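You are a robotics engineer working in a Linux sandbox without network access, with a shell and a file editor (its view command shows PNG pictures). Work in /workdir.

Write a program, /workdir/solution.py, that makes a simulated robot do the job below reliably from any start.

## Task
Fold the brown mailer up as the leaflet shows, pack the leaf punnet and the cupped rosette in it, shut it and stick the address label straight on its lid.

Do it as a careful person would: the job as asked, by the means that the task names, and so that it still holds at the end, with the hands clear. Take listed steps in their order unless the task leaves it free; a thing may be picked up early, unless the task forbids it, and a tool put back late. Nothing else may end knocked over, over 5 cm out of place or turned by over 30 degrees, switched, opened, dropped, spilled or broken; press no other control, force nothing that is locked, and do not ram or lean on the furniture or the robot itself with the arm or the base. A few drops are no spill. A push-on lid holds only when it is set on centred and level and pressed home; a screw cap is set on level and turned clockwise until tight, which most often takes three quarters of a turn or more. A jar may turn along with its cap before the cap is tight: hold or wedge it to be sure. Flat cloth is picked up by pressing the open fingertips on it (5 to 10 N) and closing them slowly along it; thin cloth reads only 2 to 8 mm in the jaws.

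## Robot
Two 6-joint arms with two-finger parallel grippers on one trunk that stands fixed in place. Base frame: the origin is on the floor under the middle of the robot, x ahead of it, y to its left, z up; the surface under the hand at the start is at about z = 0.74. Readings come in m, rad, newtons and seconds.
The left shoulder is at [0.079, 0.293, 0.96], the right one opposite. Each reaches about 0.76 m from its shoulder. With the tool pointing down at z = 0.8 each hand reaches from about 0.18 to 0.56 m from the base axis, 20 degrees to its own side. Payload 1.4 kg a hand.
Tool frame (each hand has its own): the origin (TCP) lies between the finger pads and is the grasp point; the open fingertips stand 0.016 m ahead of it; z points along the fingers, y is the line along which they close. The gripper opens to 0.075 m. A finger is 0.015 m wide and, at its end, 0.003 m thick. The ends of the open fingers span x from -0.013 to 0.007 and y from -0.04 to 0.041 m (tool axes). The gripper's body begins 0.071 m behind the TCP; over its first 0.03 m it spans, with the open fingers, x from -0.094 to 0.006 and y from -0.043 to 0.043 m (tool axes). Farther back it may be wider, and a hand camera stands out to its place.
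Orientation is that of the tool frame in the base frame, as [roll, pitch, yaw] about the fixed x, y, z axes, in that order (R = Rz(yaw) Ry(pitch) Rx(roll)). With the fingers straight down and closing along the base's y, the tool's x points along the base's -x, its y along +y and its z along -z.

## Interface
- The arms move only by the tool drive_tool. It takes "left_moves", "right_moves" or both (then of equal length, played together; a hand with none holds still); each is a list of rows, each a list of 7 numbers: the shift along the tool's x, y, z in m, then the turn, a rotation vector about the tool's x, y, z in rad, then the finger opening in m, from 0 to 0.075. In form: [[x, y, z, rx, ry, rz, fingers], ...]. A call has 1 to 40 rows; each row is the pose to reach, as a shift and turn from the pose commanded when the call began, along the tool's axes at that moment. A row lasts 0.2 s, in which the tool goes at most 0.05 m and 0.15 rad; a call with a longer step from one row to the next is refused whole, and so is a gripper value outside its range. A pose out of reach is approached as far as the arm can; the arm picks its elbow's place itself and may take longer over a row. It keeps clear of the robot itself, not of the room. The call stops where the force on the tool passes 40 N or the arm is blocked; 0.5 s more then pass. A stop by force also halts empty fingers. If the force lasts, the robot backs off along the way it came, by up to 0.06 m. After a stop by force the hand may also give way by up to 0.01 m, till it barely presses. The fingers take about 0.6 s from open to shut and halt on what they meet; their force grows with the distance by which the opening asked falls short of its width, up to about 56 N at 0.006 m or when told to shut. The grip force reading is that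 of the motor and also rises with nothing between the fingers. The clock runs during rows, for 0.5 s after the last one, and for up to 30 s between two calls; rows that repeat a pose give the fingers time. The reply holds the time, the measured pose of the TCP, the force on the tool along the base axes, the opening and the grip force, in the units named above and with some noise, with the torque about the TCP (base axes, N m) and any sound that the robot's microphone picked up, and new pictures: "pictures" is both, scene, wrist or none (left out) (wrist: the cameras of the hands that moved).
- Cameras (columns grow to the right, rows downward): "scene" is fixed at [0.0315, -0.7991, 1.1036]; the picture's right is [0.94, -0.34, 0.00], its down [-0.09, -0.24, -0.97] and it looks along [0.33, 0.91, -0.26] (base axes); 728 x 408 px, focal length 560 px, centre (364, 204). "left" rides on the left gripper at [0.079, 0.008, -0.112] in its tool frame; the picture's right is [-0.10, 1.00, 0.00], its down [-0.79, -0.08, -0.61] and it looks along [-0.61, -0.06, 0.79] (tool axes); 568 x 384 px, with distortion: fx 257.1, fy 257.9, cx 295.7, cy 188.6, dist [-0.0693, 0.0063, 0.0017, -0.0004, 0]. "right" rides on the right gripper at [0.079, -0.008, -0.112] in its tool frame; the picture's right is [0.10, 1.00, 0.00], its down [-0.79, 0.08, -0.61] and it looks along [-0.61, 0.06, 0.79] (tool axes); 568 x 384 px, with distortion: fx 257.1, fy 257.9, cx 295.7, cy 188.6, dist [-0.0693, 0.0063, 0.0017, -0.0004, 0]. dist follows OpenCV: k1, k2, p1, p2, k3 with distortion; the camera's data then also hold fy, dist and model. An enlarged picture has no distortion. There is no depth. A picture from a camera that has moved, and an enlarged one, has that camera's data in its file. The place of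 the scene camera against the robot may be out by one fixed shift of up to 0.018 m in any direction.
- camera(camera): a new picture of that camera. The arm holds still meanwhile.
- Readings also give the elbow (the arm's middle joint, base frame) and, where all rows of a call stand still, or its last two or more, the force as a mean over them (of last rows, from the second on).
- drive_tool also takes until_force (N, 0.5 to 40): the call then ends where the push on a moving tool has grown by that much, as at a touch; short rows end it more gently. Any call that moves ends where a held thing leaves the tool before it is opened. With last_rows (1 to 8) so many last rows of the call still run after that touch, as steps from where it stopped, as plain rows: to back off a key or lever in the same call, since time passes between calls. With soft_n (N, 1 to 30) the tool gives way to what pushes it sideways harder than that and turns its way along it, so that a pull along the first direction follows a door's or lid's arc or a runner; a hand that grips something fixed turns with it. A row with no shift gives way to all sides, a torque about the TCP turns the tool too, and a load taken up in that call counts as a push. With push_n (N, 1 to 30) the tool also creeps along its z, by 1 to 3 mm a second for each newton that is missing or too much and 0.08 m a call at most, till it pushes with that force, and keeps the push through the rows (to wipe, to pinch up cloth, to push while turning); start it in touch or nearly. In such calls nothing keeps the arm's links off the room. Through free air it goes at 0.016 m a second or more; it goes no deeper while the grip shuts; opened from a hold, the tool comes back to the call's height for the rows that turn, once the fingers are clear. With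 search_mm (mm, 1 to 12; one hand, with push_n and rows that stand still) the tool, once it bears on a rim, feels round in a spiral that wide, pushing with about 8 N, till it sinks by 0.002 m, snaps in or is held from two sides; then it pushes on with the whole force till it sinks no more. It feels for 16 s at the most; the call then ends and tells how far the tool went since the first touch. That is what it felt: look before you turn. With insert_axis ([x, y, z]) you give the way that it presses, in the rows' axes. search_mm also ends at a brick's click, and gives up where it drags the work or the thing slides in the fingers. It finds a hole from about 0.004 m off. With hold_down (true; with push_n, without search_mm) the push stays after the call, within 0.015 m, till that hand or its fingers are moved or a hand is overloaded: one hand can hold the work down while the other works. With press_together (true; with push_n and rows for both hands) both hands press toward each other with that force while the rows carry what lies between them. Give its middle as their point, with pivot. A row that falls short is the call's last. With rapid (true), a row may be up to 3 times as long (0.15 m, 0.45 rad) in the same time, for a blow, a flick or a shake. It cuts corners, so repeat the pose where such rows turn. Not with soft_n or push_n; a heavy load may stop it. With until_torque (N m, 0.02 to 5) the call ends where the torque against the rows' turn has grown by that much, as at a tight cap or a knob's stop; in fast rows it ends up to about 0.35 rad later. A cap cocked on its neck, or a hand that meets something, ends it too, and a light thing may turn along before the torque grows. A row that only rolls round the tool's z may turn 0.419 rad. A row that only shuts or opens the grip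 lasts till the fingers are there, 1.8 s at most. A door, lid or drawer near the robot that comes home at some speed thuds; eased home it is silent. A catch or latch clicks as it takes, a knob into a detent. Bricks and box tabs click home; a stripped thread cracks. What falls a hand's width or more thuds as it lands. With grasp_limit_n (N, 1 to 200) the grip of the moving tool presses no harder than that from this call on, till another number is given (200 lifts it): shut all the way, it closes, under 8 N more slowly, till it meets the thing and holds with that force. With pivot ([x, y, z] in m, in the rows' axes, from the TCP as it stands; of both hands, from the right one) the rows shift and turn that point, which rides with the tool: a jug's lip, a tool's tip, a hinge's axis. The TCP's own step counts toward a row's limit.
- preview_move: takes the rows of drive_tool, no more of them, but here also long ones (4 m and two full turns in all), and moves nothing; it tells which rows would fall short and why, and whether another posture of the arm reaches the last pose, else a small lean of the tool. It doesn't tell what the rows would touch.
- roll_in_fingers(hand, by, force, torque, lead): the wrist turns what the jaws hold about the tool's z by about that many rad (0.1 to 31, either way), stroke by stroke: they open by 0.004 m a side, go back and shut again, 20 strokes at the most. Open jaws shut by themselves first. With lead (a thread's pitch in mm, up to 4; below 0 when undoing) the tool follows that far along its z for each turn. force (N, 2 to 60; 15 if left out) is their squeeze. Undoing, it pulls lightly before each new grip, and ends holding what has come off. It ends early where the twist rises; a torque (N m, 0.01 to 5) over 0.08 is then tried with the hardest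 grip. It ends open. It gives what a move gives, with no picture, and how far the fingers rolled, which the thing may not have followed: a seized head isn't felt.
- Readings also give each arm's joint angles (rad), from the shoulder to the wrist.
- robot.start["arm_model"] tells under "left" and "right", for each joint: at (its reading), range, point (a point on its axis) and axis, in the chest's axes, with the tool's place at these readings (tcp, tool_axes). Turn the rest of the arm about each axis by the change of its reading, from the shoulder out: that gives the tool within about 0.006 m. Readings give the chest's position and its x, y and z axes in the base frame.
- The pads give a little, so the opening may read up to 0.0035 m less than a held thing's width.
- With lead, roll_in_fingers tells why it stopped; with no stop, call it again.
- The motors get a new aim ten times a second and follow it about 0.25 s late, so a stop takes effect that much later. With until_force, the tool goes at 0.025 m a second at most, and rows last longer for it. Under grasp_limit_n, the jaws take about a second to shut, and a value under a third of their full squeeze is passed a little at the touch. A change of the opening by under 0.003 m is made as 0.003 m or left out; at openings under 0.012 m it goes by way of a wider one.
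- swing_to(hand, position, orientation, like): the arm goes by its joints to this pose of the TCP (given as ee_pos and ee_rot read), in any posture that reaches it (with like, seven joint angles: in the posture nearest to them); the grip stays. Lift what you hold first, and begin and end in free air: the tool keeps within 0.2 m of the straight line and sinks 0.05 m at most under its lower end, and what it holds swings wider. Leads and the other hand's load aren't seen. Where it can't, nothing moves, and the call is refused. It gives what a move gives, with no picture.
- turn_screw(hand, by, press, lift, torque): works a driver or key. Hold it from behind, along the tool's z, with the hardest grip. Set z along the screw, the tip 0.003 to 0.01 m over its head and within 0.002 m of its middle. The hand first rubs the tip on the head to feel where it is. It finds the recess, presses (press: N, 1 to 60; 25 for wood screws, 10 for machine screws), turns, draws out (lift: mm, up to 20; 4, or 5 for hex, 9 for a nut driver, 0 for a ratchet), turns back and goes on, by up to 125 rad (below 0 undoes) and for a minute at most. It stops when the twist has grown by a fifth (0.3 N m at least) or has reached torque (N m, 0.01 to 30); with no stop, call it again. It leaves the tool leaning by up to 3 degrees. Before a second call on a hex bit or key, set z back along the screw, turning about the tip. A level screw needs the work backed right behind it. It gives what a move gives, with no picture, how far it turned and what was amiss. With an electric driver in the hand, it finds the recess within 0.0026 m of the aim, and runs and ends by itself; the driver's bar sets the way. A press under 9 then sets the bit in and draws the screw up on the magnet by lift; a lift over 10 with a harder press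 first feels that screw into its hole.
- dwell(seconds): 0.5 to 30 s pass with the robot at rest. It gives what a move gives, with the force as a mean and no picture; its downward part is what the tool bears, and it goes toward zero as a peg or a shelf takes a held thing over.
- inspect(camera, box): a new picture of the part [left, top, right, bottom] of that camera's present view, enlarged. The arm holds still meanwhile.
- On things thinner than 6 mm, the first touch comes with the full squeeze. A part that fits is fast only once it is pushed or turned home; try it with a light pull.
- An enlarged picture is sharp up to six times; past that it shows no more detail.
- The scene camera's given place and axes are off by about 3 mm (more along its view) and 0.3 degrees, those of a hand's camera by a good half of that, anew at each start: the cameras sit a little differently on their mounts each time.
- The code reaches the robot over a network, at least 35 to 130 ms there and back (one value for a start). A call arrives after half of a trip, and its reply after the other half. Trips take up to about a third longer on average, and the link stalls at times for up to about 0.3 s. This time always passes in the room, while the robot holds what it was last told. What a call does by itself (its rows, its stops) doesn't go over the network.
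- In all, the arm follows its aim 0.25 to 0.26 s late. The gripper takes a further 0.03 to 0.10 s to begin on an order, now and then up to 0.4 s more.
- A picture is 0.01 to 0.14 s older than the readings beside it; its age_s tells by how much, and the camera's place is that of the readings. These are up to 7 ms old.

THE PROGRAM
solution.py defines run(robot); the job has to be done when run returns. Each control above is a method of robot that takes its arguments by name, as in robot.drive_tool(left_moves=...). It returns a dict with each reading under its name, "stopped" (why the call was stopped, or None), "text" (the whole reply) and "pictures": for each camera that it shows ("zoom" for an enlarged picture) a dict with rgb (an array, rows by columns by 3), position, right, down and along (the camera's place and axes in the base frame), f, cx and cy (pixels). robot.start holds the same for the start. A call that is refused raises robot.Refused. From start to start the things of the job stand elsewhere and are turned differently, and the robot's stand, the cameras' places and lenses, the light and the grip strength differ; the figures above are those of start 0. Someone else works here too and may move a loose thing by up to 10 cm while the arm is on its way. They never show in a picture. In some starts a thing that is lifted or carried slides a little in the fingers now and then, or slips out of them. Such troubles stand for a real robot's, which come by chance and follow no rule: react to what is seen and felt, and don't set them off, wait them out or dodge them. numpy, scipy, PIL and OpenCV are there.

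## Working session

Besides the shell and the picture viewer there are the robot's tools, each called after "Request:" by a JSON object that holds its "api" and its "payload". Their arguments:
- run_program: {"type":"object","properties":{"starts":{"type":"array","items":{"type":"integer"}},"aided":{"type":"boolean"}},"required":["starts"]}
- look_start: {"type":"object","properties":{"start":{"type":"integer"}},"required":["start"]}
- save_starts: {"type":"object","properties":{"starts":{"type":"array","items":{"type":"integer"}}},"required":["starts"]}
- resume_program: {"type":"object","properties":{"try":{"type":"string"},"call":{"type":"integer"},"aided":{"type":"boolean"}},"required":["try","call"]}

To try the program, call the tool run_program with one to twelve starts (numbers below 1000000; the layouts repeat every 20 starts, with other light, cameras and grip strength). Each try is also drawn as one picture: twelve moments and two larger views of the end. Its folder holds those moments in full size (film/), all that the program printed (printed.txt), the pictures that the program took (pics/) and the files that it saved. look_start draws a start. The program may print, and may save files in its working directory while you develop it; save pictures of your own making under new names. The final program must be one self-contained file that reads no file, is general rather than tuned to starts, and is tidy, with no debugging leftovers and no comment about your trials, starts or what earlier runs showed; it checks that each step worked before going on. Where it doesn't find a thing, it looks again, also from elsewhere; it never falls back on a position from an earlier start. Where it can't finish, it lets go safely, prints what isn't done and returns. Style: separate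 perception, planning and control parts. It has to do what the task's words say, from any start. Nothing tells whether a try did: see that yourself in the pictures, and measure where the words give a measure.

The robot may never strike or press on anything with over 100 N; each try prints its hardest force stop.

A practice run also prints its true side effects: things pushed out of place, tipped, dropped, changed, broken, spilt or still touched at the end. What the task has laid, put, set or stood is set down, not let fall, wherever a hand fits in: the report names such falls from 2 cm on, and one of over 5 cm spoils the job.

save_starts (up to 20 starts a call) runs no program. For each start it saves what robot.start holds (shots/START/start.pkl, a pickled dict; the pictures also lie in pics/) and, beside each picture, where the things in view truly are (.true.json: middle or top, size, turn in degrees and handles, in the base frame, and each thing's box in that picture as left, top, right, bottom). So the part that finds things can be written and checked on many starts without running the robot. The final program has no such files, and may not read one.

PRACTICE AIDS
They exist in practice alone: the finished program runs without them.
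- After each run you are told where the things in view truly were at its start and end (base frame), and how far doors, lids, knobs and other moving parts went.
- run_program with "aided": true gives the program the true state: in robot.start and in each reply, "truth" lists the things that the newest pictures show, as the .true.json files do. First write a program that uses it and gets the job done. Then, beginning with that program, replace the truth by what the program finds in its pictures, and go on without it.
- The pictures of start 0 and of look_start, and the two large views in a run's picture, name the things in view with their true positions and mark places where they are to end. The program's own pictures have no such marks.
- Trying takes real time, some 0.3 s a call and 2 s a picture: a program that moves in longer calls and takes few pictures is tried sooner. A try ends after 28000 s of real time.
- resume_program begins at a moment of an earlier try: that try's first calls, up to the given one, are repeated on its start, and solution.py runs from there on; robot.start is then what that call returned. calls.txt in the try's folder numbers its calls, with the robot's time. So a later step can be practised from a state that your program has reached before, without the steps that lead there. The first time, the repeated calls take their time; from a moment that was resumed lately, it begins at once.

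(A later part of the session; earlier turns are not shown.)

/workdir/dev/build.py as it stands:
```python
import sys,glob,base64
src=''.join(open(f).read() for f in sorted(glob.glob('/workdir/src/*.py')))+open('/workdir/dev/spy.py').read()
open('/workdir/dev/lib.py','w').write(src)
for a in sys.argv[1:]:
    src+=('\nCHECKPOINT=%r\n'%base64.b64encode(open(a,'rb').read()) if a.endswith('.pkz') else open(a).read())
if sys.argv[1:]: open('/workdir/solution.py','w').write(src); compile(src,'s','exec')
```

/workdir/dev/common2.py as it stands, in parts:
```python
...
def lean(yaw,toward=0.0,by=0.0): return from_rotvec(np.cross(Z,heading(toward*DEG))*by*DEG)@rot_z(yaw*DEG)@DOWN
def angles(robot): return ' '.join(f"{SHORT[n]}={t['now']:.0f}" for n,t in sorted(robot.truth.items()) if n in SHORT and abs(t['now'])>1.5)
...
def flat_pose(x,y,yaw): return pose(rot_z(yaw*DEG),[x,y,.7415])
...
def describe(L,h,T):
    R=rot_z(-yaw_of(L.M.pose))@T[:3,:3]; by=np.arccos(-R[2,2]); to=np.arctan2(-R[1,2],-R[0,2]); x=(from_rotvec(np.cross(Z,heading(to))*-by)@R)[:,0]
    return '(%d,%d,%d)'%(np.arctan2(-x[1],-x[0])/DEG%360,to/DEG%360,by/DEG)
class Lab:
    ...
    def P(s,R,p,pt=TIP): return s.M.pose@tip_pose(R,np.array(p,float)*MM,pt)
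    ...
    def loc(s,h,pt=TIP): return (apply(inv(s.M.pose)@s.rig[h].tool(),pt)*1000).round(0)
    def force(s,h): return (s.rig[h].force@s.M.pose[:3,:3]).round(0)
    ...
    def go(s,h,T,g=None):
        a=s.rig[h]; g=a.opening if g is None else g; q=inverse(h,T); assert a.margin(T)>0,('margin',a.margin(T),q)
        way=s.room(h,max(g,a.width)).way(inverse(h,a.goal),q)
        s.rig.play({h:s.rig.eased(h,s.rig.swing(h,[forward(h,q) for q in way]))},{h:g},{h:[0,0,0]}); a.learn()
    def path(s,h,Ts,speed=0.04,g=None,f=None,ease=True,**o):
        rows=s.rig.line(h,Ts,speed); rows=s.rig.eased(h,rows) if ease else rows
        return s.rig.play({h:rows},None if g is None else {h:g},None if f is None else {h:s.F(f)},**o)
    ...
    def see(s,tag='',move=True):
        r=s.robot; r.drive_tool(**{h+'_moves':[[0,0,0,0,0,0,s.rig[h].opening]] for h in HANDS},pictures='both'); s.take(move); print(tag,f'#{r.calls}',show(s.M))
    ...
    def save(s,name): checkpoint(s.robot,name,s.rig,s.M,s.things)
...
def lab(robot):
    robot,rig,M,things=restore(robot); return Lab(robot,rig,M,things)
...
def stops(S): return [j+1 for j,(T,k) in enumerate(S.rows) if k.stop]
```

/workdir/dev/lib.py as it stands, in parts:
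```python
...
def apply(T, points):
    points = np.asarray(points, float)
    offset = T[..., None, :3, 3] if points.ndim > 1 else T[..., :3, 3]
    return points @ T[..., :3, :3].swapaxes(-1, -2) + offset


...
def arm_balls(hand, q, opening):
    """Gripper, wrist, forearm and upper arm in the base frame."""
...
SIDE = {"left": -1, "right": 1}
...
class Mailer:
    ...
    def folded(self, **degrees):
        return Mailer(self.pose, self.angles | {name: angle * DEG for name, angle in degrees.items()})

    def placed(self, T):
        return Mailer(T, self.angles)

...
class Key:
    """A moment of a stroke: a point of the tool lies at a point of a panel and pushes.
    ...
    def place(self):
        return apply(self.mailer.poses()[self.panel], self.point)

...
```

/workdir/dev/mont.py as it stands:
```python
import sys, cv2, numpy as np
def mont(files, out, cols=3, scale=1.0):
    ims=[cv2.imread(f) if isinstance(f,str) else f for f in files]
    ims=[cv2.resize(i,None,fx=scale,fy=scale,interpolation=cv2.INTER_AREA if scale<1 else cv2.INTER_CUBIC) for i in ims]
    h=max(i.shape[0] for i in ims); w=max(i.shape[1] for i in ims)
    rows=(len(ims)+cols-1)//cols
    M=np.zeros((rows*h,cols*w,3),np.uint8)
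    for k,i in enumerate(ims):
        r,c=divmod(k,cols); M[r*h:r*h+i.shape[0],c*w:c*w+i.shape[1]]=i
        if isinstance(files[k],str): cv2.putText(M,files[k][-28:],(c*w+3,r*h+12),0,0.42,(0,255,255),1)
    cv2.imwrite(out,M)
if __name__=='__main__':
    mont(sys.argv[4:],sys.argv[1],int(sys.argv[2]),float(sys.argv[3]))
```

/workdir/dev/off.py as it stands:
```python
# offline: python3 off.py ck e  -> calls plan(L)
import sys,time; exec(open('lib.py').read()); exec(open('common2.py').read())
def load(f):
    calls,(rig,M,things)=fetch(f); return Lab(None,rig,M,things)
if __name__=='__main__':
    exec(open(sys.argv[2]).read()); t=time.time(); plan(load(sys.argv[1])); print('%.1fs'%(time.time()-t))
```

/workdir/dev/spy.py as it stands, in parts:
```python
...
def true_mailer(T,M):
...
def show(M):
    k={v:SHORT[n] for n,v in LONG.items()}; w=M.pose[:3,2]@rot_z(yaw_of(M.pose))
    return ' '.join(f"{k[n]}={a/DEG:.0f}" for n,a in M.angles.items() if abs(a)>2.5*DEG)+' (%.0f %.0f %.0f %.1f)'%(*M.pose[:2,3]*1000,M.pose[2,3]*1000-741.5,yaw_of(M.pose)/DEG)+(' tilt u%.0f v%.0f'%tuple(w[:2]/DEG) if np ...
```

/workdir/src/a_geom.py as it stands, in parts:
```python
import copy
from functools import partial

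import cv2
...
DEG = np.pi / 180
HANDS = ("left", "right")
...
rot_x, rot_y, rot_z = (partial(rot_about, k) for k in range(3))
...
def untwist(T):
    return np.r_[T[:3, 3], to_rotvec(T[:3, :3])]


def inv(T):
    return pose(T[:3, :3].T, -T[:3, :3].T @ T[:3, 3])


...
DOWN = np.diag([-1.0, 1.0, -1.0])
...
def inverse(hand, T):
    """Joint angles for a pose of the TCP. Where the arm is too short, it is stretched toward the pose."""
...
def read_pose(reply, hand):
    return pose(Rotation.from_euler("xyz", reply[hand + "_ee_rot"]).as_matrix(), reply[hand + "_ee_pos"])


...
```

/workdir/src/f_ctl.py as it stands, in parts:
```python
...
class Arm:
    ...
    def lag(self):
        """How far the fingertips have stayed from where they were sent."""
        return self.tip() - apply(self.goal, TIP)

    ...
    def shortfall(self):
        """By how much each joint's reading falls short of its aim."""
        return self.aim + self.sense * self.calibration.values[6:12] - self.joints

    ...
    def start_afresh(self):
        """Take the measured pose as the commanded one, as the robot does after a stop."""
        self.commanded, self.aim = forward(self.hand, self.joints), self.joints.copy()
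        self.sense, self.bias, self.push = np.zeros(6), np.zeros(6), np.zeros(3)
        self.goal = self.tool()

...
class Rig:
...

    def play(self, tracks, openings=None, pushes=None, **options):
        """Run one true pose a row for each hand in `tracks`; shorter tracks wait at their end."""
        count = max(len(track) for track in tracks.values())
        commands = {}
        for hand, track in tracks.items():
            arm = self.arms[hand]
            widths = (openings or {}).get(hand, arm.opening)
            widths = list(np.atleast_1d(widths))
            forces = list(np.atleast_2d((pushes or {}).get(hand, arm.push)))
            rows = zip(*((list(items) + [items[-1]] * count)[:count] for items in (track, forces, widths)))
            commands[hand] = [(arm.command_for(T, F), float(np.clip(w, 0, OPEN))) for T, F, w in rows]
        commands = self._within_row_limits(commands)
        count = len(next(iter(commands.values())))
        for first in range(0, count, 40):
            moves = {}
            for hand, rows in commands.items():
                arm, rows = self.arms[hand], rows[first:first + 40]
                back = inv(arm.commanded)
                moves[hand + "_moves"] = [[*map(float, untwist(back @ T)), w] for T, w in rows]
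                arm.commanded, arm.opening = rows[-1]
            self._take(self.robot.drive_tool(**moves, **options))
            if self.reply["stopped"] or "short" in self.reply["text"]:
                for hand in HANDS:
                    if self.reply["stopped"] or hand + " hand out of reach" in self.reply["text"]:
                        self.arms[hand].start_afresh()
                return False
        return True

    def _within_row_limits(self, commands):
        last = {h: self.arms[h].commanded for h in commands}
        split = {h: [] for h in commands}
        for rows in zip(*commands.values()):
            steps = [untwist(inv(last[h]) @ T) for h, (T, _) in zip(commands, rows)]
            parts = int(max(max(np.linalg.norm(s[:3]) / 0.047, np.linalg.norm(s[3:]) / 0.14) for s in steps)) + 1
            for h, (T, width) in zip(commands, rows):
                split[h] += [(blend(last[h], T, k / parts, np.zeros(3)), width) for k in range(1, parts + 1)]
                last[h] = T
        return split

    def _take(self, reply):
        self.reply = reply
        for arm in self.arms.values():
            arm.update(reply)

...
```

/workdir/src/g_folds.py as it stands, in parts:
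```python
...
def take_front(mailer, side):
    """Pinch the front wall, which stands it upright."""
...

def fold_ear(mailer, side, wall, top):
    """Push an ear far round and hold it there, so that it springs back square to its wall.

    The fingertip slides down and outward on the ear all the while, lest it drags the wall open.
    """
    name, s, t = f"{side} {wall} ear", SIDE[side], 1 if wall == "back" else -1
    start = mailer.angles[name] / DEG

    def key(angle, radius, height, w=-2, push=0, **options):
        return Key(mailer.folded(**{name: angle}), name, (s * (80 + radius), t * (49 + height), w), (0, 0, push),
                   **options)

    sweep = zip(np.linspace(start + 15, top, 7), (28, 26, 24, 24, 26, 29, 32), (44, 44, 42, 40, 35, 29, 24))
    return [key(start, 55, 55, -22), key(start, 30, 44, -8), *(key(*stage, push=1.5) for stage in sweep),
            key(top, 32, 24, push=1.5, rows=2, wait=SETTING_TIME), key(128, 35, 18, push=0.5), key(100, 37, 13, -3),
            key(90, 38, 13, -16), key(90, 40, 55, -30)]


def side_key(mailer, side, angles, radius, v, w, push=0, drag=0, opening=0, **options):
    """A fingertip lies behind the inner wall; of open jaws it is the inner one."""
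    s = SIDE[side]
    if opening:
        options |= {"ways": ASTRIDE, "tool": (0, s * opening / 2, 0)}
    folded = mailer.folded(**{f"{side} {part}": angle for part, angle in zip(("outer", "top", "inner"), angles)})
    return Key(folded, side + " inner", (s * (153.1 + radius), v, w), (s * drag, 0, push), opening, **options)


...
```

```bash
cd /workdir && grep -h -B2 -A12 "left the tool" runs/055*/log.txt | cut -c1-260 | head -50; cat runs/055*/calls.txt | head -5; cat dev/e15.py | head -30
```

```text
chest position: [0.0001, -0.0001, 0.96]
chest axes: [[1.0, 0.0, 0.0], [0.0, 1.0, 0.0], [0.0, 0.0, 1.0]]
stopped in row 16 (right hand): the held thing left the tool; the commanded pose is now the measured one
#136 drive_tool {'left_moves': 1, 'right_moves': 1, 'pictures': 'both'}
time: 346.3
left_ee_pos: [0.2809, 0.3278, 0.9492]
left_ee_rot: [-3.089, 0.019, 2.887]
left_contact_force: [1.3, -0.2, 0.6]
left_mean force: [0.47, -0.12, -0.27]
left_moment: [-0.03, 0.04, 0.0]
left_grip_width: 0.0
left_grip_force: 41.2
left_joint angles: [-0.099, -0.024, 0.0, 1.969, 1.196, 1.513, -0.354]
left_elbow: [0.0729, 0.3009, 1.2239]
right_ee_pos: [0.2793, -0.1435, 0.7935]
1 3.0 s drive_tool
2 5.6 s drive_tool
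3 5.7 s camera
4 8.8 s drive_tool
5 8.9 s camera
def frontfold(M,s=1):
    K=lambda a,p,Q,**o:Key(M.folded({'front':a*DEG}),'front',(s*p[0],*p[1:]),(0,0,Q),**o)
    a0=M.angles['front']/DEG
    up=[(a0+15,(25,-96,-12),1.5),(90,(25,-98,-5),2.5),(115,(25,-100,-3),4),(135,(25,-100,-3),6)]
    return [K(a0,(25,-140,-35),0),K(a0,(25,-96,-24),0)]+[K(*k) for k in up]+[K(155,(25,-100,-3),9),K(155,(25,-100,-3),9,rows=2,stop=True)]+[K(a,p,Q/2) for a,p,Q in up[:0:-1]]+[K(76,(25,-100,-14),0),K(76,(25,-140,-20),0)]
def take_front(M,h):
    s=sgn(h); p=(s*38,-80,0); F=lambda a:M.folded({'front':a*DEG}); a=M.angles['front']/DEG
    W=lambda a:pinch_ways(F(a),'front',(0,1,0),42)
    return [Key(F(a),'front',(s*50,-135,0),opening=50,ways=W(a)),Key(F(a),'front',p,opening=50,ways=W(a),rows=8),Key(F(a),'front',p,opening=0,ways=W(a),rows=6,stop=True),
        Key(F(90),'front',p,push=(0,8,0),opening=0,ways=W(90),rows=5),Key(F(90),'front',p,push=(0,20,0),opening=0,ways=W(90),rows=3,stop=True)]
def earfold(M,side,wall,top=172):
    n=f'{side} {wall} ear'; s=SIDE[side]; t=1 if wall=='back' else -1; hh=18 if wall=='back' else 28
    K=lambda a,r,w,Q=0,hh=hh,**o:Key(M.folded({n:a*DEG}),n,(s*(80+r),t*(49+hh),w),(0,0,Q),**o)
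    a0=M.angles[n]/DEG
    return [K(a0,50,-22,hh=hh+25),K(a0,30,-8)]+[K(a,30,-2,1.5) for a in np.linspace(a0+15,top,7)]+[K(top,30,-2,3,rows=2,stop=True),K(135,30,-3),K(100,30,-5),K(90,32,-16),K(90,40,-30,hh=hh+45)]
def plan(L):
    L.M.angles['back']=76.3*DEG
    L.plan('right',frontfold(L.M)); L.M.angles['front']=76*DEG
    S=L.plan('left',take_front(L.M,'left')); T=S.rows[-1][0]; o=arm_balls('left',inverse('left',T),.003); L.M.angles['front']=np.pi/2
    L.plan('right',earfold(L.M,'right','back'),o); L.M.angles['right back ear']=1.5; L.plan('right',earfold(L.M,'right','front'),o)
def run(robot):
    L=lab(robot); L.M.angles['back']=76.3*DEG; L.run(L.plan('right',frontfold(L.M))); L.M.angles['front']=76*DEG; L.unhold('left'); L.park('right'); L.see('folded'); L.save('folded')
    L.run(L.plan('left',take_front(L.M,'left'))); L.see('pinched'); L.M.angles['front']=np.pi/2; L.save('pinched')
    for w in ('back','front'):
        L.run(L.plan('right',earfold(L.M,'right',w))); L.M.angles[f'right {w} ear']=1.5; L.see('ear'); L.save(w)
```

```bash
cd /workdir && python3 - <<'E'
import re
s=open('src/g_folds.py').read()
a=s.index('def fold_ear'); b=s.index('def side_key')
s=s[:a]+'''def fold_ear(mailer, side, wall, top, wait):
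    """Push an ear far round with one finger while the other backs its wall, so that it springs back square."""
    name, s, t = f"{side} {wall} ear", SIDE[side], 1 if wall == "back" else -1
    start, height = mailer.angles[name] / DEG, 30
    ways = np.array([rot_z(s * t * skew * DEG) @ rot_y(s * by * DEG) @ rot_z((1 - s) * np.pi / 2) @ DOWN
                     for skew in range(-6, 31, 6) for by in range(18, 55, 6)])

    def key(angle, radius, w=-2, push=0, up=0, slack=0, **options):
        opening = radius * np.sin(max(angle, 90) * DEG) + 2 + slack
        return Key(mailer.folded(**{name: angle}), name, (s * (80 + radius), t * (49 + height + up), w), (0, 0, push),
                   opening, ways, (0, -s * t * opening / 2, 0), **({"rigid": True} | options))

    sweep = [key(angle, 28, push=1.5, slack=6) for angle in np.linspace(start + 15, 100, 4)]
    return [key(start, 62, -14, up=30, slack=-28, rigid=False), key(start, 30, -10, slack=6), *sweep,
            key(125, 26, push=2, slack=2, rows=3, stop=True), key(top, 24, push=2, rows=5),
            key(top, 24, push=2, rows=2, wait=wait), key(125, 26, push=1, slack=3, rows=5),
            key(100, 28, -3, slack=6), key(90, 30, -14, slack=6), key(90, 30, -45, up=30, slack=6)]


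'''+s[b:]
open('src/g_folds.py','w').write(s)
s=open('src/f_ctl.py').read()
a=s.index('        commands = self._within_row_limits(commands)'); b=s.index('    def _within_row_limits')
s=s[:a]+'''        return self._drive(commands, carrying, options)

    def _drive(self, commands, carrying, options):
        while any(commands.values()):
            commands, moves = self._within_row_limits(commands), {}
            for hand, rows in commands.items():
                arm = self.arms[hand]
                back = inv(arm.commanded)
                moves[hand + "_moves"] = [[*map(float, untwist(back @ T)), w] for T, w in rows[:40]]
                arm.commanded, arm.opening = rows[:40][-1]
            self._take(self.robot.drive_tool(**moves, **options))
            text, done = self.reply["text"], 40
            let_go = re.search(r"stopped in row (\\d+).*left the tool", text)
            if let_go and not carrying:
                count = len(next(iter(commands.values())))
                done = min(int(let_go[1]), count - 1)
                for hand, arm in self.arms.items():
                    commands.setdefault(hand, [(arm.commanded, arm.opening)] * count)
                    arm.commanded = read_pose(self.reply, hand)
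            elif self.reply["stopped"] or "short" in text:
                for hand in HANDS:
                    if self.reply["stopped"] or hand + " hand out of reach" in text:
                        self.arms[hand].start_afresh()
                return False
            commands = {hand: rows[done:] for hand, rows in commands.items()}
        return True

'''+s[b:]
s=s.replace("def play(self, tracks, openings=None, pushes=None, **options):","def play(self, tracks, openings=None, pushes=None, carrying=False, **options):")
open('src/f_ctl.py','w').write(s)
s=open('src/a_geom.py').read().replace("import copy\n","import copy\nimport re\n"); open('src/a_geom.py','w').write(s)
E
cat > dev/e29.py <<'E'
def carry(L,h,goal):
    T=goal@inv(L.M.pose)@L.rig[h].goal; L.path(h,[T],0.06); L.M=L.M.placed(goal)
def plan(L):
    M0=L.M.folded(back=88,front=90,**{'left back ear':-5,'left front ear':0})
    for x,y,yaw in ((.385,-.105,-83),(.39,-.09,-95),(.39,-.09,-105),(.36,-.09,-95),(.39,-.05,-95)):
        L.M=M0.placed(flat_pose(x,y,yaw)); print(x,y,yaw)
        S=L.plan('right',take_front(L.M,'right'),np.zeros((1,4))); o=arm_balls('right',inverse('right',S.rows[-1][0]),.003)
        for w in ('back','front'): L.plan('left',fold_ear(L.M,'left',w,155,12),o)
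E
cd dev && python3 build.py && python3 off.py ../runs/055*/ck_held.pkz e29.py
```

```text
0.385 -0.105 -83
 plan 0.4 17 rows (0,360,29) (0,360,29) (0,360,29) (0,360,29) (0,360,29) (0,360,29) {}
 plan 5.8 39 rows (156,156,48) (156,156,48) (156,156,48) (156,156,48) (156,156,48) (156,156,48) {'left wing': 1.3}
 plan 1575.1 39 rows (174,174,36) (174,174,36) (174,174,36) (174,174,36) (174,174,36) (174,174,36) {'joints': 126.3}
0.39 -0.09 -95
 plan 0.5 17 rows (180,360,36) (180,360,36) (180,360,36) (180,360,36) (180,360,36) (180,360,36) {}
 plan 22.8 39 rows (168,168,48) (168,168,48) (168,168,48) (168,168,48) (168,168,48) (168,168,48) {'stretch': 1.4, 'left inner': 0.5, 'left wing': 5.5}
 plan 236.7 39 rows (174,174,29) (174,174,29) (174,174,29) (174,174,29) (174,174,29) (174,174,29) {'joints': 104.8, 'left front ear': 2.9, 'board': 0.7}
0.39 -0.09 -105
 plan 0.4 17 rows (180,360,29) (180,360,29) (180,360,29) (180,360,29) (180,360,29) (180,360,29) {}
 plan 20.2 39 rows (180,180,48) (180,180,48) (180,180,48) (180,180,48) (180,180,48) (180,180,48) {'stretch': 3.5, 'left inner': 0.6, 'left back ear': 2.4, 'left wing': 2.6}
 plan 5.6 39 rows (174,174,29) (174,174,29) (174,174,29) (174,174,29) (174,174,29) (174,174,29) {'front': 0.8, 'left front ear': 2.9, 'board': 0.8}
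0.36 -0.09 -95
 plan 0.5 17 rows (180,360,29) (180,360,29) (180,360,29) (180,360,29) (180,360,29) (180,360,29) {}
 plan 12.0 39 rows (162,162,48) (162,162,48) (162,162,48) (162,162,48) (162,162,48) (162,162,48) {'stretch': 1.0, 'left wing': 2.7}
 plan 551.6 39 rows (174,174,36) (174,174,36) (174,174,36) (174,174,36) (174,174,36) (174,174,36) {'joints': 106.3, 'left front ear': 2.7, 'board': 105.0}
0.39 -0.05 -95
 plan 0.4 17 rows (180,360,29) (180,360,29) (180,360,29) (180,360,29) (180,360,29) (180,360,29) {}
 plan 20.0 39 rows (174,174,48) (174,174,48) (174,174,48) (174,174,48) (174,174,48) (174,174,48) {'left inner': 0.6, 'left back ear': 1.0, 'left wing': 5.2, 'board': 1.6}
 plan 17.6 39 rows (174,174,29) (174,174,29) (174,174,29) (174,174,29) (174,174,29) (174,174,29) {'joints': 1.7, 'front': 0.8, 'left front ear': 2.9, 'board': 0.8}
1.6s
```

```bash
cd /workdir && python3 - <<'E'
s=open('src/g_folds.py').read()
s=s.replace("def fold_ear(mailer, side, wall, top, wait):","def fold_ear(mailer, side, wall, top, wait, flip):")
s=s.replace("rot_z((1 - s) * np.pi / 2) @ DOWN\n                     for skew in range(-6, 31, 6) for by in range(18, 55, 6)])","rot_z((1 - s * flip) * np.pi / 2) @ DOWN\n                     for skew in range(-6, 31, 6) for by in range(6, 55, 6)])")
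s=s.replace("(0, -s * t * opening / 2, 0)","(0, -s * t * flip * opening / 2, 0)")
open('src/g_folds.py','w').write(s)
E
cat > dev/e29.py <<'E'
def carry(L,h,goal):
    T=goal@inv(L.M.pose)@L.rig[h].goal; L.path(h,[T],0.06); L.M=L.M.placed(goal)
def plan(L):
    M0=L.M.folded(back=88,front=90,**{'left back ear':-5,'left front ear':0})
    for x,y,yaw in ((.385,-.105,-83),(.39,-.09,-95),(.39,-.05,-85)):
        L.M=M0.placed(flat_pose(x,y,yaw)); print(x,y,yaw)
        S=L.plan('right',take_front(L.M,'right'),np.zeros((1,4))); o=arm_balls('right',inverse('right',S.rows[-1][0]),.003)
        for w in ('back','front'): L.plan('left',fold_ear(L.M,'left',w,155,12,1 if w=='back' else -1),o)
def run(robot):
    L=lab(robot); a=L.rig['left']; rng=np.random.default_rng(0)
    for k in range(8):
        L.go('left',L.P(lean(rng.uniform(60,130),rng.uniform(150,270),rng.uniform(10,45)),np.array([-150,0,130])+rng.uniform(-30,30,3)),0); print((a.lag()*1000).round(1),end='')
    L.see('start'); L.save('held')
    for w in ('back','front'):
        L.run(L.plan('left',fold_ear(L.M,'left',w,155,12,1 if w=='back' else -1))); L.see(w); L.save(w)
E
cd dev && python3 build.py && python3 off.py ../runs/055*/ck_held.pkz e29.py && python3 build.py ../runs/055*/ck_held.pkz common2.py e29.py; ls ../runs | tail -3
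```

```text
0.385 -0.105 -83
 plan 0.4 17 rows (0,360,29) (0,360,29) (0,360,29) (0,360,29) (0,360,29) (0,360,29) {}
 plan 5.8 39 rows (156,156,48) (156,156,48) (156,156,48) (156,156,48) (156,156,48) (156,156,48) {'left wing': 1.3}
 plan 3.3 39 rows (23,204,54) (23,204,54) (23,204,54) (23,204,54) (23,204,54) (23,204,54) {}
0.39 -0.09 -95
 plan 0.5 17 rows (180,360,36) (180,360,36) (180,360,36) (180,360,36) (180,360,36) (180,360,36) {}
 plan 22.8 39 rows (168,168,48) (168,168,48) (168,168,48) (168,168,48) (168,168,48) (168,168,48) {'stretch': 1.4, 'left inner': 0.5, 'left wing': 5.5}
 plan 3.1 39 rows (29,210,54) (29,210,54) (29,210,54) (29,210,54) (29,210,54) (29,210,54) {}
0.39 -0.05 -85
 plan 0.4 17 rows (0,360,29) (0,360,29) (0,360,29) (0,360,29) (0,360,29) (0,360,29) {}
 plan 10.4 39 rows (156,156,48) (156,156,48) (156,156,48) (156,156,48) (156,156,48) (156,156,48) {'left wing': 1.3, 'board': 3.0}
 plan 3.8 39 rows (24,204,48) (24,204,48) (24,204,48) (24,204,48) (24,204,48) (24,204,48) {'left front ear': 1.0}
1.2s
055_start1
056_start1
057_start1
```

Request:
{"api": "resume_program", "payload": {"try": "055_start1", "call": 142, "aided": true}}

```text
start 1: the program ran to its end; ended at 440 s after 21 calls; force stops 0; side effects: post box front is still touched; picture: runs/058_start1/film.png
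truly, at the start (base frame, m): brown mailer middle [0.282, -0.097, 0.741], turned -84.0 degrees; leaf punnet middle [0.357, 0.23, 0.76], turned -59.0 degrees; brown mailer inside top [0.286, -0.096, 0.743], turned -84.0 degrees; cupped rosette middle [0.442, 0.282, 0.763], turned -59.0 degrees; address label middle [0.419, -0.427, 0.815], turned -106.0 degrees; brown mailer right back ear middle [0.371, -0.189, 0.741], turned to 0.0 degrees (shut 90.0, open 0.0); brown mailer right outer wall middle [0.294, -0.211, 0.741], turned to -0.0 degrees (shut 90.0, open 0.0); brown mailer left inner wall middle [0.264, 0.086, 0.741], turned to -0.0 degrees (shut 90.0, open 0.0); brown mailer right wall top middle [0.298, -0.246, 0.741], turned to -0.0 degrees (shut 90.0, open 0.0); brown mailer left wall top middle [0.267, 0.052, 0.741], turned to -0.0 degrees (shut 90.0, open 0.0); brown mailer back wall middle [0.363, -0.088, 0.741], turned to -0.0 degrees (shut 90.0, open 0.0); brown mailer right inner wall middle [0.301, -0.28, 0.741], turned to -0.0 degrees (shut 90.0, open 0.0); brown mailer right lid wing middle [0.45, -0.175, 0.741], turned to 0.0 degrees (shut 90.0, open 0.0); brown mailer left outer wall middle [0.271, 0.018, 0.741], turned to -0.0 degrees (shut 90.0, open 0.0); brown mailer left back ear middle [0.351, 0.012, 0.741], turned to 0.0 degrees (shut 90.0, open 0.0); brown mailer right front ear middle [0.214, -0.206, 0.741], turned to -0.0 degrees (shut 90.0, open 0.0)
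truly, at the end (base frame, m): brown mailer middle [0.386, -0.109, 0.742], turned -83.0 degrees; leaf punnet middle [0.357, 0.231, 0.76], turned -59.0 degrees; brown mailer inside top [0.39, -0.108, 0.743], turned -83.0 degrees; address label middle [0.419, -0.427, 0.815], turned -106.0 degrees; brown mailer right front ear middle [0.347, -0.215, 0.771], turned to 0.4 degrees (shut 90.0, open 0.0); brown mailer front wall middle [0.336, -0.114, 0.773], turned to 87.1 degrees (shut 90.0, open 0.0); brown mailer left front ear middle [0.348, -0.036, 0.773], turned to 99.1 degrees (shut 90.0, open 0.0); brown mailer left outer wall middle [0.373, 0.006, 0.742], turned to -0.0 degrees (shut 90.0, open 0.0); brown mailer left wall top middle [0.369, 0.04, 0.742], turned to 0.9 degrees (shut 90.0, open 0.0); brown mailer right outer wall middle [0.399, -0.223, 0.742], turned to 0.4 degrees (shut 90.0, open 0.0); brown mailer left inner wall middle [0.365, 0.074, 0.742], turned to 0.2 degrees (shut 90.0, open 0.0); brown mailer left back ear middle [0.423, -0.002, 0.771], turned to 1.8 degrees (shut 90.0, open 0.0); brown mailer left lid wing middle [0.427, -0.008, 0.851], turned to 0.2 degrees (shut 90.0, open 0.0); brown mailer back wall middle [0.436, -0.103, 0.773], turned to 88.4 degrees (shut 90.0, open 0.0); brown mailer right back ear middle [0.453, -0.202, 0.771], turned to -15.5 degrees (shut 90.0, open 0.0); brown mailer right wall top middle [0.403, -0.258, 0.742], turned to 0.4 degrees (shut 90.0, open 0.0)
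truly, parts that move: brown mailer right back ear turns from 90 (shut) to 0 (open) degrees: 0 at the start, -15.5 to 0 on the way, -15.5 at the end; brown mailer right outer wall turns from 90 (shut) to 0 (open) degrees: -0 at the start, -0 to 0.4 on the way, 0.4 at the end; brown mailer left inner wall turns from 90 (shut) to 0 (open) degrees: -0 at the start, -0 to 0.2 on the way, 0.2 at the end; brown mailer right wall top turns from 90 (shut) to 0 (open) degrees: -0 at the start, -0 to 0.4 on the way, 0.4 at the end; brown mailer left wall top turns from 90 (shut) to 0 (open) degrees: -0 at the start, -0.2 to 0.9 on the way, 0.9 at the end; brown mailer back wall turns from 90 (shut) to 0 (open) degrees: -0 at the start, -0 to 107.4 on the way, 88.4 at the end; brown mailer right inner wall turns from 90 (shut) to 0 (open) degrees: -0 at the start, -0 to -0 on the way, 0 at the end; brown mailer right lid wing turns from 90 (shut) to 0 (open) degrees: 0 at the start, 0 to 1.4 on the way, 1.3 at the end
[ 2.7 -1.  -2.1][-1.5  1.7 -4.1][-1.2  0.8 -0.7][-0.1  1.4  0.2][ 0.2 -0.3 -0. ][0.2 1.  0.7][-0.2  0.3  0.9][ 0.8 -0.4  1.1]start #151 F=86 B=86 lbe=-16 rbe=-16 (384 -106 0 -82.4)
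checkpoint held call 151
 plan 9.6 39 rows (156,156,48) (156,156,48) (156,156,48) (156,156,48) (156,156,48) (156,156,48) {'left wing': 2.2}
   [-65.  37.  36.] [-67.  29.  32.] [-2. -1.  2.] 25 F=87 B=107 rbe=-16 (384 -107 0 -82.4)
   [-56.  49.  35.] [-59.  39.  31.] [-1. -3.  1.] 12 F=87 B=92 rbe=-16 (384 -107 0 -82.4)
back #157 F=87 B=89 rbe=-16 (383 -107 -0 -82.0)
checkpoint back call 157
 plan 4.1 39 rows (24,204,54) (24,204,54) (24,204,54) (24,204,54) (24,204,54) (24,204,54) {'front': 0.6, 'left front ear': 0.6}
   [-65. -31.  33.] [-67. -28.  31.] [-4. -1.  2.] 26 F=87 B=88 lfe=134 rbe=-16 (386 -108 -0 -83.8)
   [-59. -41.  32.] [-59. -39.  31.] [-8.  1.  6.] 13 F=87 B=88 lfe=166 rbe=-16 (386 -108 0 -83.7)
front #163 F=87 B=88 lfe=99 rbe=-16 (386 -109 0 -83.5)
checkpoint front call 163
```

```bash
cd /workdir && ls runs/058_start1/pics | grep -v json | tail -20; grep -n "stopped\|^#" runs/058_start1/log.txt | sed -n 9,22p
```

```text
194_left.png
194_right.png
194_scene.png
204_left.png
204_right.png
204_scene.png
206_left.png
206_scene.png
207_left.png
207_scene.png
210_left.png
210_right.png
210_scene.png
212_left.png
212_scene.png
213_left.png
213_scene.png
216_left.png
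216_right.png
216_scene.png
169:#151 drive_tool {'left_moves': 1, 'right_moves': 1, 'pictures': 'both'}
193:#152 drive_tool {'left_moves': 15}
214:#153 drive_tool {'left_moves': 18, 'pictures': 'both'}
235:#154 drive_tool {'left_moves': 7, 'pictures': 'both'}
258:#155 dwell {'seconds': 12}
280:#156 drive_tool {'left_moves': 14}
301:#157 drive_tool {'left_moves': 1, 'right_moves': 1, 'pictures': 'both'}
325:#158 drive_tool {'left_moves': 32}
346:#159 drive_tool {'left_moves': 18, 'pictures': 'both'}
367:#160 drive_tool {'left_moves': 7, 'pictures': 'both'}
390:#161 dwell {'seconds': 12}
412:#162 drive_tool {'left_moves': 14}
433:#163 drive_tool {'left_moves': 1, 'right_moves': 1, 'pictures': 'both'}
```

View /workdir/runs/058_start1/film.png

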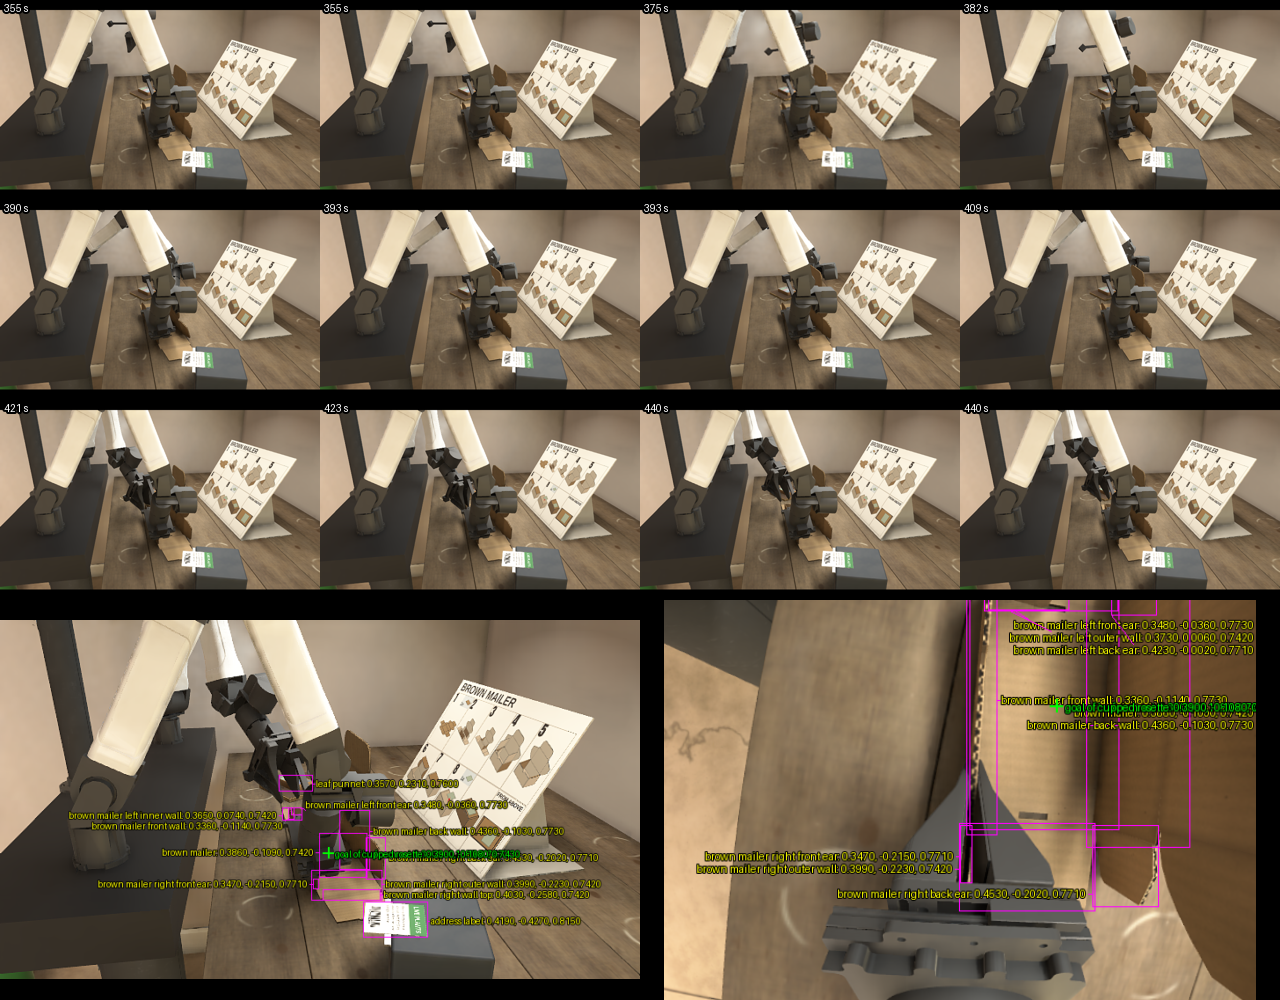

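```bash
cd /workdir && python3 dev/mont.py /tmp/m.png 2 1 runs/058_start1/pics/206_left.png runs/058_start1/pics/207_left.png runs/058_start1/pics/210_left.png runs/058_start1/pics/213_left.png
```

```text
(no output)
```

View /tmp/m.png

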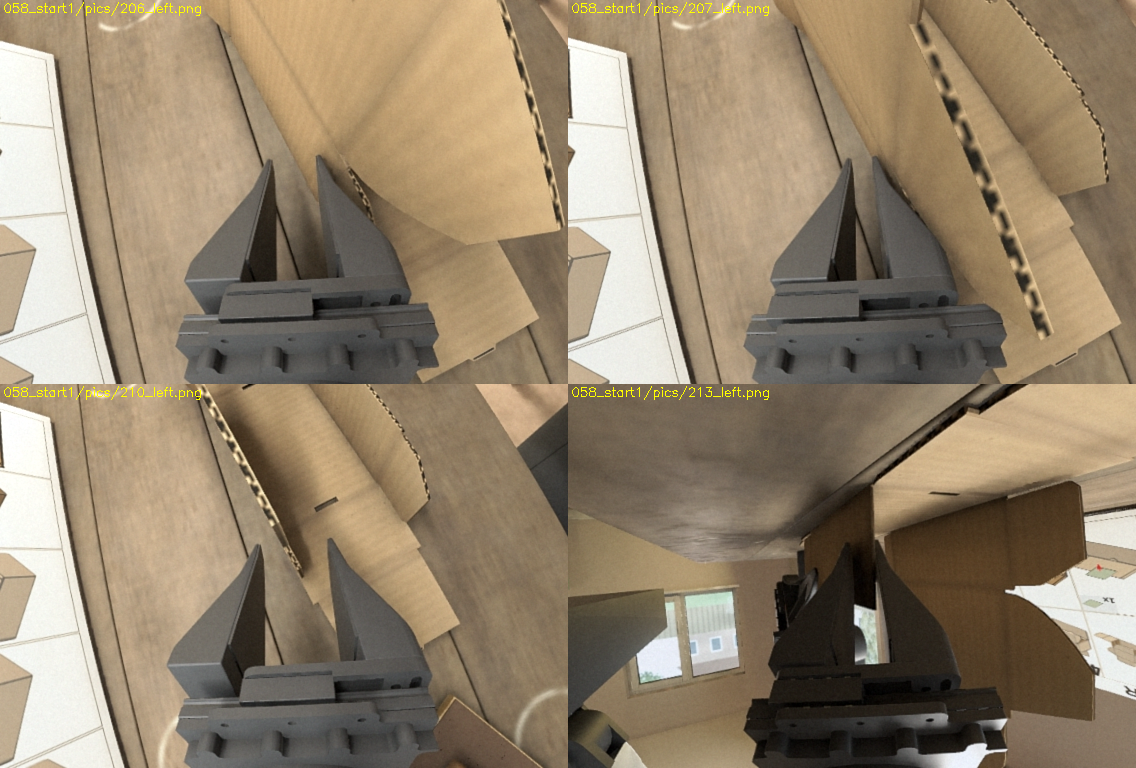

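```bash
cd /workdir && python3 - <<'E'
s=open('src/g_folds.py').read()
a=s.index('def fold_ear'); b=s.index('def side_key')
s=s[:a]+'''def fold_ear(mailer, side, wall, top, wait, flip):
    """Push an ear far round with one finger while the other backs its wall, so that it springs back square."""
    name, s, t = f"{side} {wall} ear", SIDE[side], 1 if wall == "back" else -1
    start = mailer.angles[name] / DEG
    ways = np.array([rot_z(s * t * skew * DEG) @ rot_y(s * by * DEG) @ rot_z((1 - s * flip) * np.pi / 2) @ DOWN
                     for skew in range(-6, 31, 6) for by in range(6, 55, 3)])

    def key(angle, radius, height, opening, w=-2, push=0, **options):
        return Key(mailer.folded(**{name: angle}), name, (s * (80 + radius), t * (49 + height), w), (0, 0, push),
                   opening, ways, (0, -s * t * flip * opening / 2, 0), **options)

    sweep = [key(*stage, 42, push=push) for *stage, push in ((5, 37, 17, 2.5), (28, 40, 17, 2.5), (50, 37, 17, 2),
                                                              (75, 33, 18, 1.5), (100, 29, 21, 1.5)) if stage[0] > start]
    gap = 2 + 24 * np.sin(top * DEG)
    return [key(start, 62, 50, 42, -14), key(start, 37, 17, 42, -10), *sweep,
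            key(125, 26, 25, 26, push=2, rows=3, stop=True), key(top, 24, 27, gap, push=2, rows=5),
            key(top, 24, 27, gap, push=2, rows=2, wait=wait), key(125, 26, 25, 26, push=1, rows=5),
            key(100, 28, 22, 36, -3), key(90, 30, 22, 38, -14), key(90, 30, 55, 38, -45)]


'''+s[b:]
open('src/g_folds.py','w').write(s)
E
cat > dev/e29.py <<'E'
def plan(L):
    for w in ('back','front'): L.plan('left',fold_ear(L.M,'left',w,150,12,1 if w=='back' else -1))
def run(robot):
    L=lab(robot)
    for w in ('back','front'):
        L.run(L.plan('left',fold_ear(L.M,'left',w,150,12,1 if w=='back' else -1))); L.see(w); L.save(w)
E
cd dev && python3 build.py && python3 off.py ../runs/058*/ck_held.pkz e29.py && python3 build.py ../runs/058*/ck_held.pkz common2.py e29.py
```

```text
 plan 6.8 42 rows (162,162,26) (150,150,32) (149,150,45) (156,156,48) (149,150,45) (149,150,39) {'left wing': 0.9}
 plan 7.6 40 rows (23,204,54) (29,210,54) (23,204,54) (23,204,54) (18,198,50) (24,204,48) {'front': 1.3, 'left front ear': 1.2}
0.5s
```

Request:
{"api": "resume_program", "payload": {"try": "058_start1", "call": 151, "aided": true}}

```text
start 1: the program ran to its end; ended at 442 s after 12 calls; force stops 0; side effects: post box front is still touched; picture: runs/059_start1/film.png
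truly, at the start (base frame, m): brown mailer middle [0.282, -0.097, 0.741], turned -84.0 degrees; leaf punnet middle [0.357, 0.23, 0.76], turned -59.0 degrees; brown mailer inside top [0.286, -0.096, 0.743], turned -84.0 degrees; cupped rosette middle [0.442, 0.282, 0.763], turned -59.0 degrees; address label middle [0.419, -0.427, 0.815], turned -106.0 degrees; brown mailer right back ear middle [0.371, -0.189, 0.741], turned to 0.0 degrees (shut 90.0, open 0.0); brown mailer right outer wall middle [0.294, -0.211, 0.741], turned to -0.0 degrees (shut 90.0, open 0.0); brown mailer left inner wall middle [0.264, 0.086, 0.741], turned to -0.0 degrees (shut 90.0, open 0.0); brown mailer right wall top middle [0.298, -0.246, 0.741], turned to -0.0 degrees (shut 90.0, open 0.0); brown mailer left wall top middle [0.267, 0.052, 0.741], turned to -0.0 degrees (shut 90.0, open 0.0); brown mailer back wall middle [0.363, -0.088, 0.741], turned to -0.0 degrees (shut 90.0, open 0.0); brown mailer right inner wall middle [0.301, -0.28, 0.741], turned to -0.0 degrees (shut 90.0, open 0.0); brown mailer right lid wing middle [0.45, -0.175, 0.741], turned to 0.0 degrees (shut 90.0, open 0.0); brown mailer left outer wall middle [0.271, 0.018, 0.741], turned to -0.0 degrees (shut 90.0, open 0.0); brown mailer left back ear middle [0.351, 0.012, 0.741], turned to 0.0 degrees (shut 90.0, open 0.0); brown mailer right front ear middle [0.214, -0.206, 0.741], turned to -0.0 degrees (shut 90.0, open 0.0)
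truly, at the end (base frame, m): brown mailer middle [0.385, -0.108, 0.742], turned -83.0 degrees; leaf punnet middle [0.357, 0.231, 0.76], turned -59.0 degrees; brown mailer inside top [0.389, -0.108, 0.743], turned -83.0 degrees; address label middle [0.419, -0.427, 0.815], turned -106.0 degrees; brown mailer right front ear middle [0.347, -0.215, 0.771], turned to 0.4 degrees (shut 90.0, open 0.0); brown mailer front wall middle [0.335, -0.115, 0.773], turned to 87.0 degrees (shut 90.0, open 0.0); brown mailer left front ear middle [0.347, -0.034, 0.773], turned to 92.9 degrees (shut 90.0, open 0.0); brown mailer left outer wall middle [0.371, 0.006, 0.742], turned to -0.0 degrees (shut 90.0, open 0.0); brown mailer left wall top middle [0.367, 0.04, 0.742], turned to 0.5 degrees (shut 90.0, open 0.0); brown mailer right outer wall middle [0.399, -0.223, 0.742], turned to 0.4 degrees (shut 90.0, open 0.0); brown mailer left inner wall middle [0.363, 0.074, 0.742], turned to 0.2 degrees (shut 90.0, open 0.0); brown mailer left back ear middle [0.419, -0.003, 0.772], turned to 9.7 degrees (shut 90.0, open 0.0); brown mailer left lid wing middle [0.426, -0.008, 0.851], turned to -0.0 degrees (shut 90.0, open 0.0); brown mailer back wall middle [0.435, -0.102, 0.773], turned to 88.1 degrees (shut 90.0, open 0.0); brown mailer right back ear middle [0.452, -0.202, 0.771], turned to -15.5 degrees (shut 90.0, open 0.0); brown mailer right wall top middle [0.403, -0.257, 0.742], turned to 0.4 degrees (shut 90.0, open 0.0)
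truly, parts that move: brown mailer right back ear turns from 90 (shut) to 0 (open) degrees: 0 at the start, -15.5 to 0 on the way, -15.5 at the end; brown mailer right outer wall turns from 90 (shut) to 0 (open) degrees: -0 at the start, -0 to 0.4 on the way, 0.4 at the end; brown mailer left inner wall turns from 90 (shut) to 0 (open) degrees: -0 at the start, -0 to 0.2 on the way, 0.2 at the end; brown mailer right wall top turns from 90 (shut) to 0 (open) degrees: -0 at the start, -0 to 0.4 on the way, 0.4 at the end; brown mailer left wall top turns from 90 (shut) to 0 (open) degrees: -0 at the start, -0.2 to 0.5 on the way, 0.5 at the end; brown mailer back wall turns from 90 (shut) to 0 (open) degrees: -0 at the start, -0 to 103.8 on the way, 88.1 at the end; brown mailer right inner wall turns from 90 (shut) to 0 (open) degrees: -0 at the start, -0 to -0 on the way, 0 at the end; brown mailer right lid wing turns from 90 (shut) to 0 (open) degrees: 0 at the start, 0 to 1.4 on the way, 1.3 at the end
 plan 6.8 42 rows (162,162,26) (150,150,32) (149,150,45) (156,156,48) (149,150,45) (149,150,39) {'left wing': 0.9}
   [-65.  42.  31.] [-67.  29.  27.] [-2. -2.  1.] 26 F=86 B=104 lbe=10 rbe=-16 (384 -107 0 -82.2)
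   [-59.  48.  31.] [-60.  37.  28.] [ 2.  4. -1.] 14 F=86 B=92 lbe=10 rbe=-16 (384 -107 0 -82.1)
back #157 F=86 B=89 lbe=10 rbe=-16 (383 -107 0 -81.8)
checkpoint back call 157
 plan 7.7 42 rows (24,204,48) (29,210,54) (24,204,54) (24,204,54) (18,198,52) (24,204,48) {'front': 1.3, 'left front ear': 1.2}
   [-66. -30.  26.] [-67. -28.  26.] [-2.  1. -3.] 26 F=87 B=88 lfe=128 lbe=10 rbe=-16 (386 -108 0 -83.6)
   [-61. -40.  26.] [-60. -37.  28.] [-3.  2. -0.] 14 F=87 B=88 lfe=155 lbe=10 rbe=-16 (385 -108 0 -83.6)
front #163 F=87 B=88 lfe=93 lbe=10 rbe=-16 (385 -109 0 -83.1)
checkpoint front call 163
```

```bash
cd /workdir && cat > dev/e30.py <<'E'
def run(robot):
    L=lab(robot); a=L.rig['left']; S=L.plan('left',fold_ear(L.M,'left','back',150,12,1)); L.go('left',S.rows[0][0],S.rows[0][1].opening)
    for j in range(4,stops(S)[0],2):
        R=S.rows[j if j>4 else 0:j+2]; L.rig.play({'left':[x[0] for x in R]},{'left':[x[1].opening for x in R]},{'left':[x[1].force() for x in R]},pictures='both'); k=R[-1][1]
        print(describe(L,'left',R[-1][0]),L.loc('left',k.tool),(apply(inv(L.M.pose),k.place())*1000).round(0),(a.shortfall()/DEG).round(1),'%.0f'%(k.mailer.angles['left back ear']/DEG),show(true_mailer(L.robot.truth,L.M))[:20])
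E
cd dev && python3 build.py ../runs/058*/ck_held.pkz common2.py e30.py
```

```text
(no output)
```

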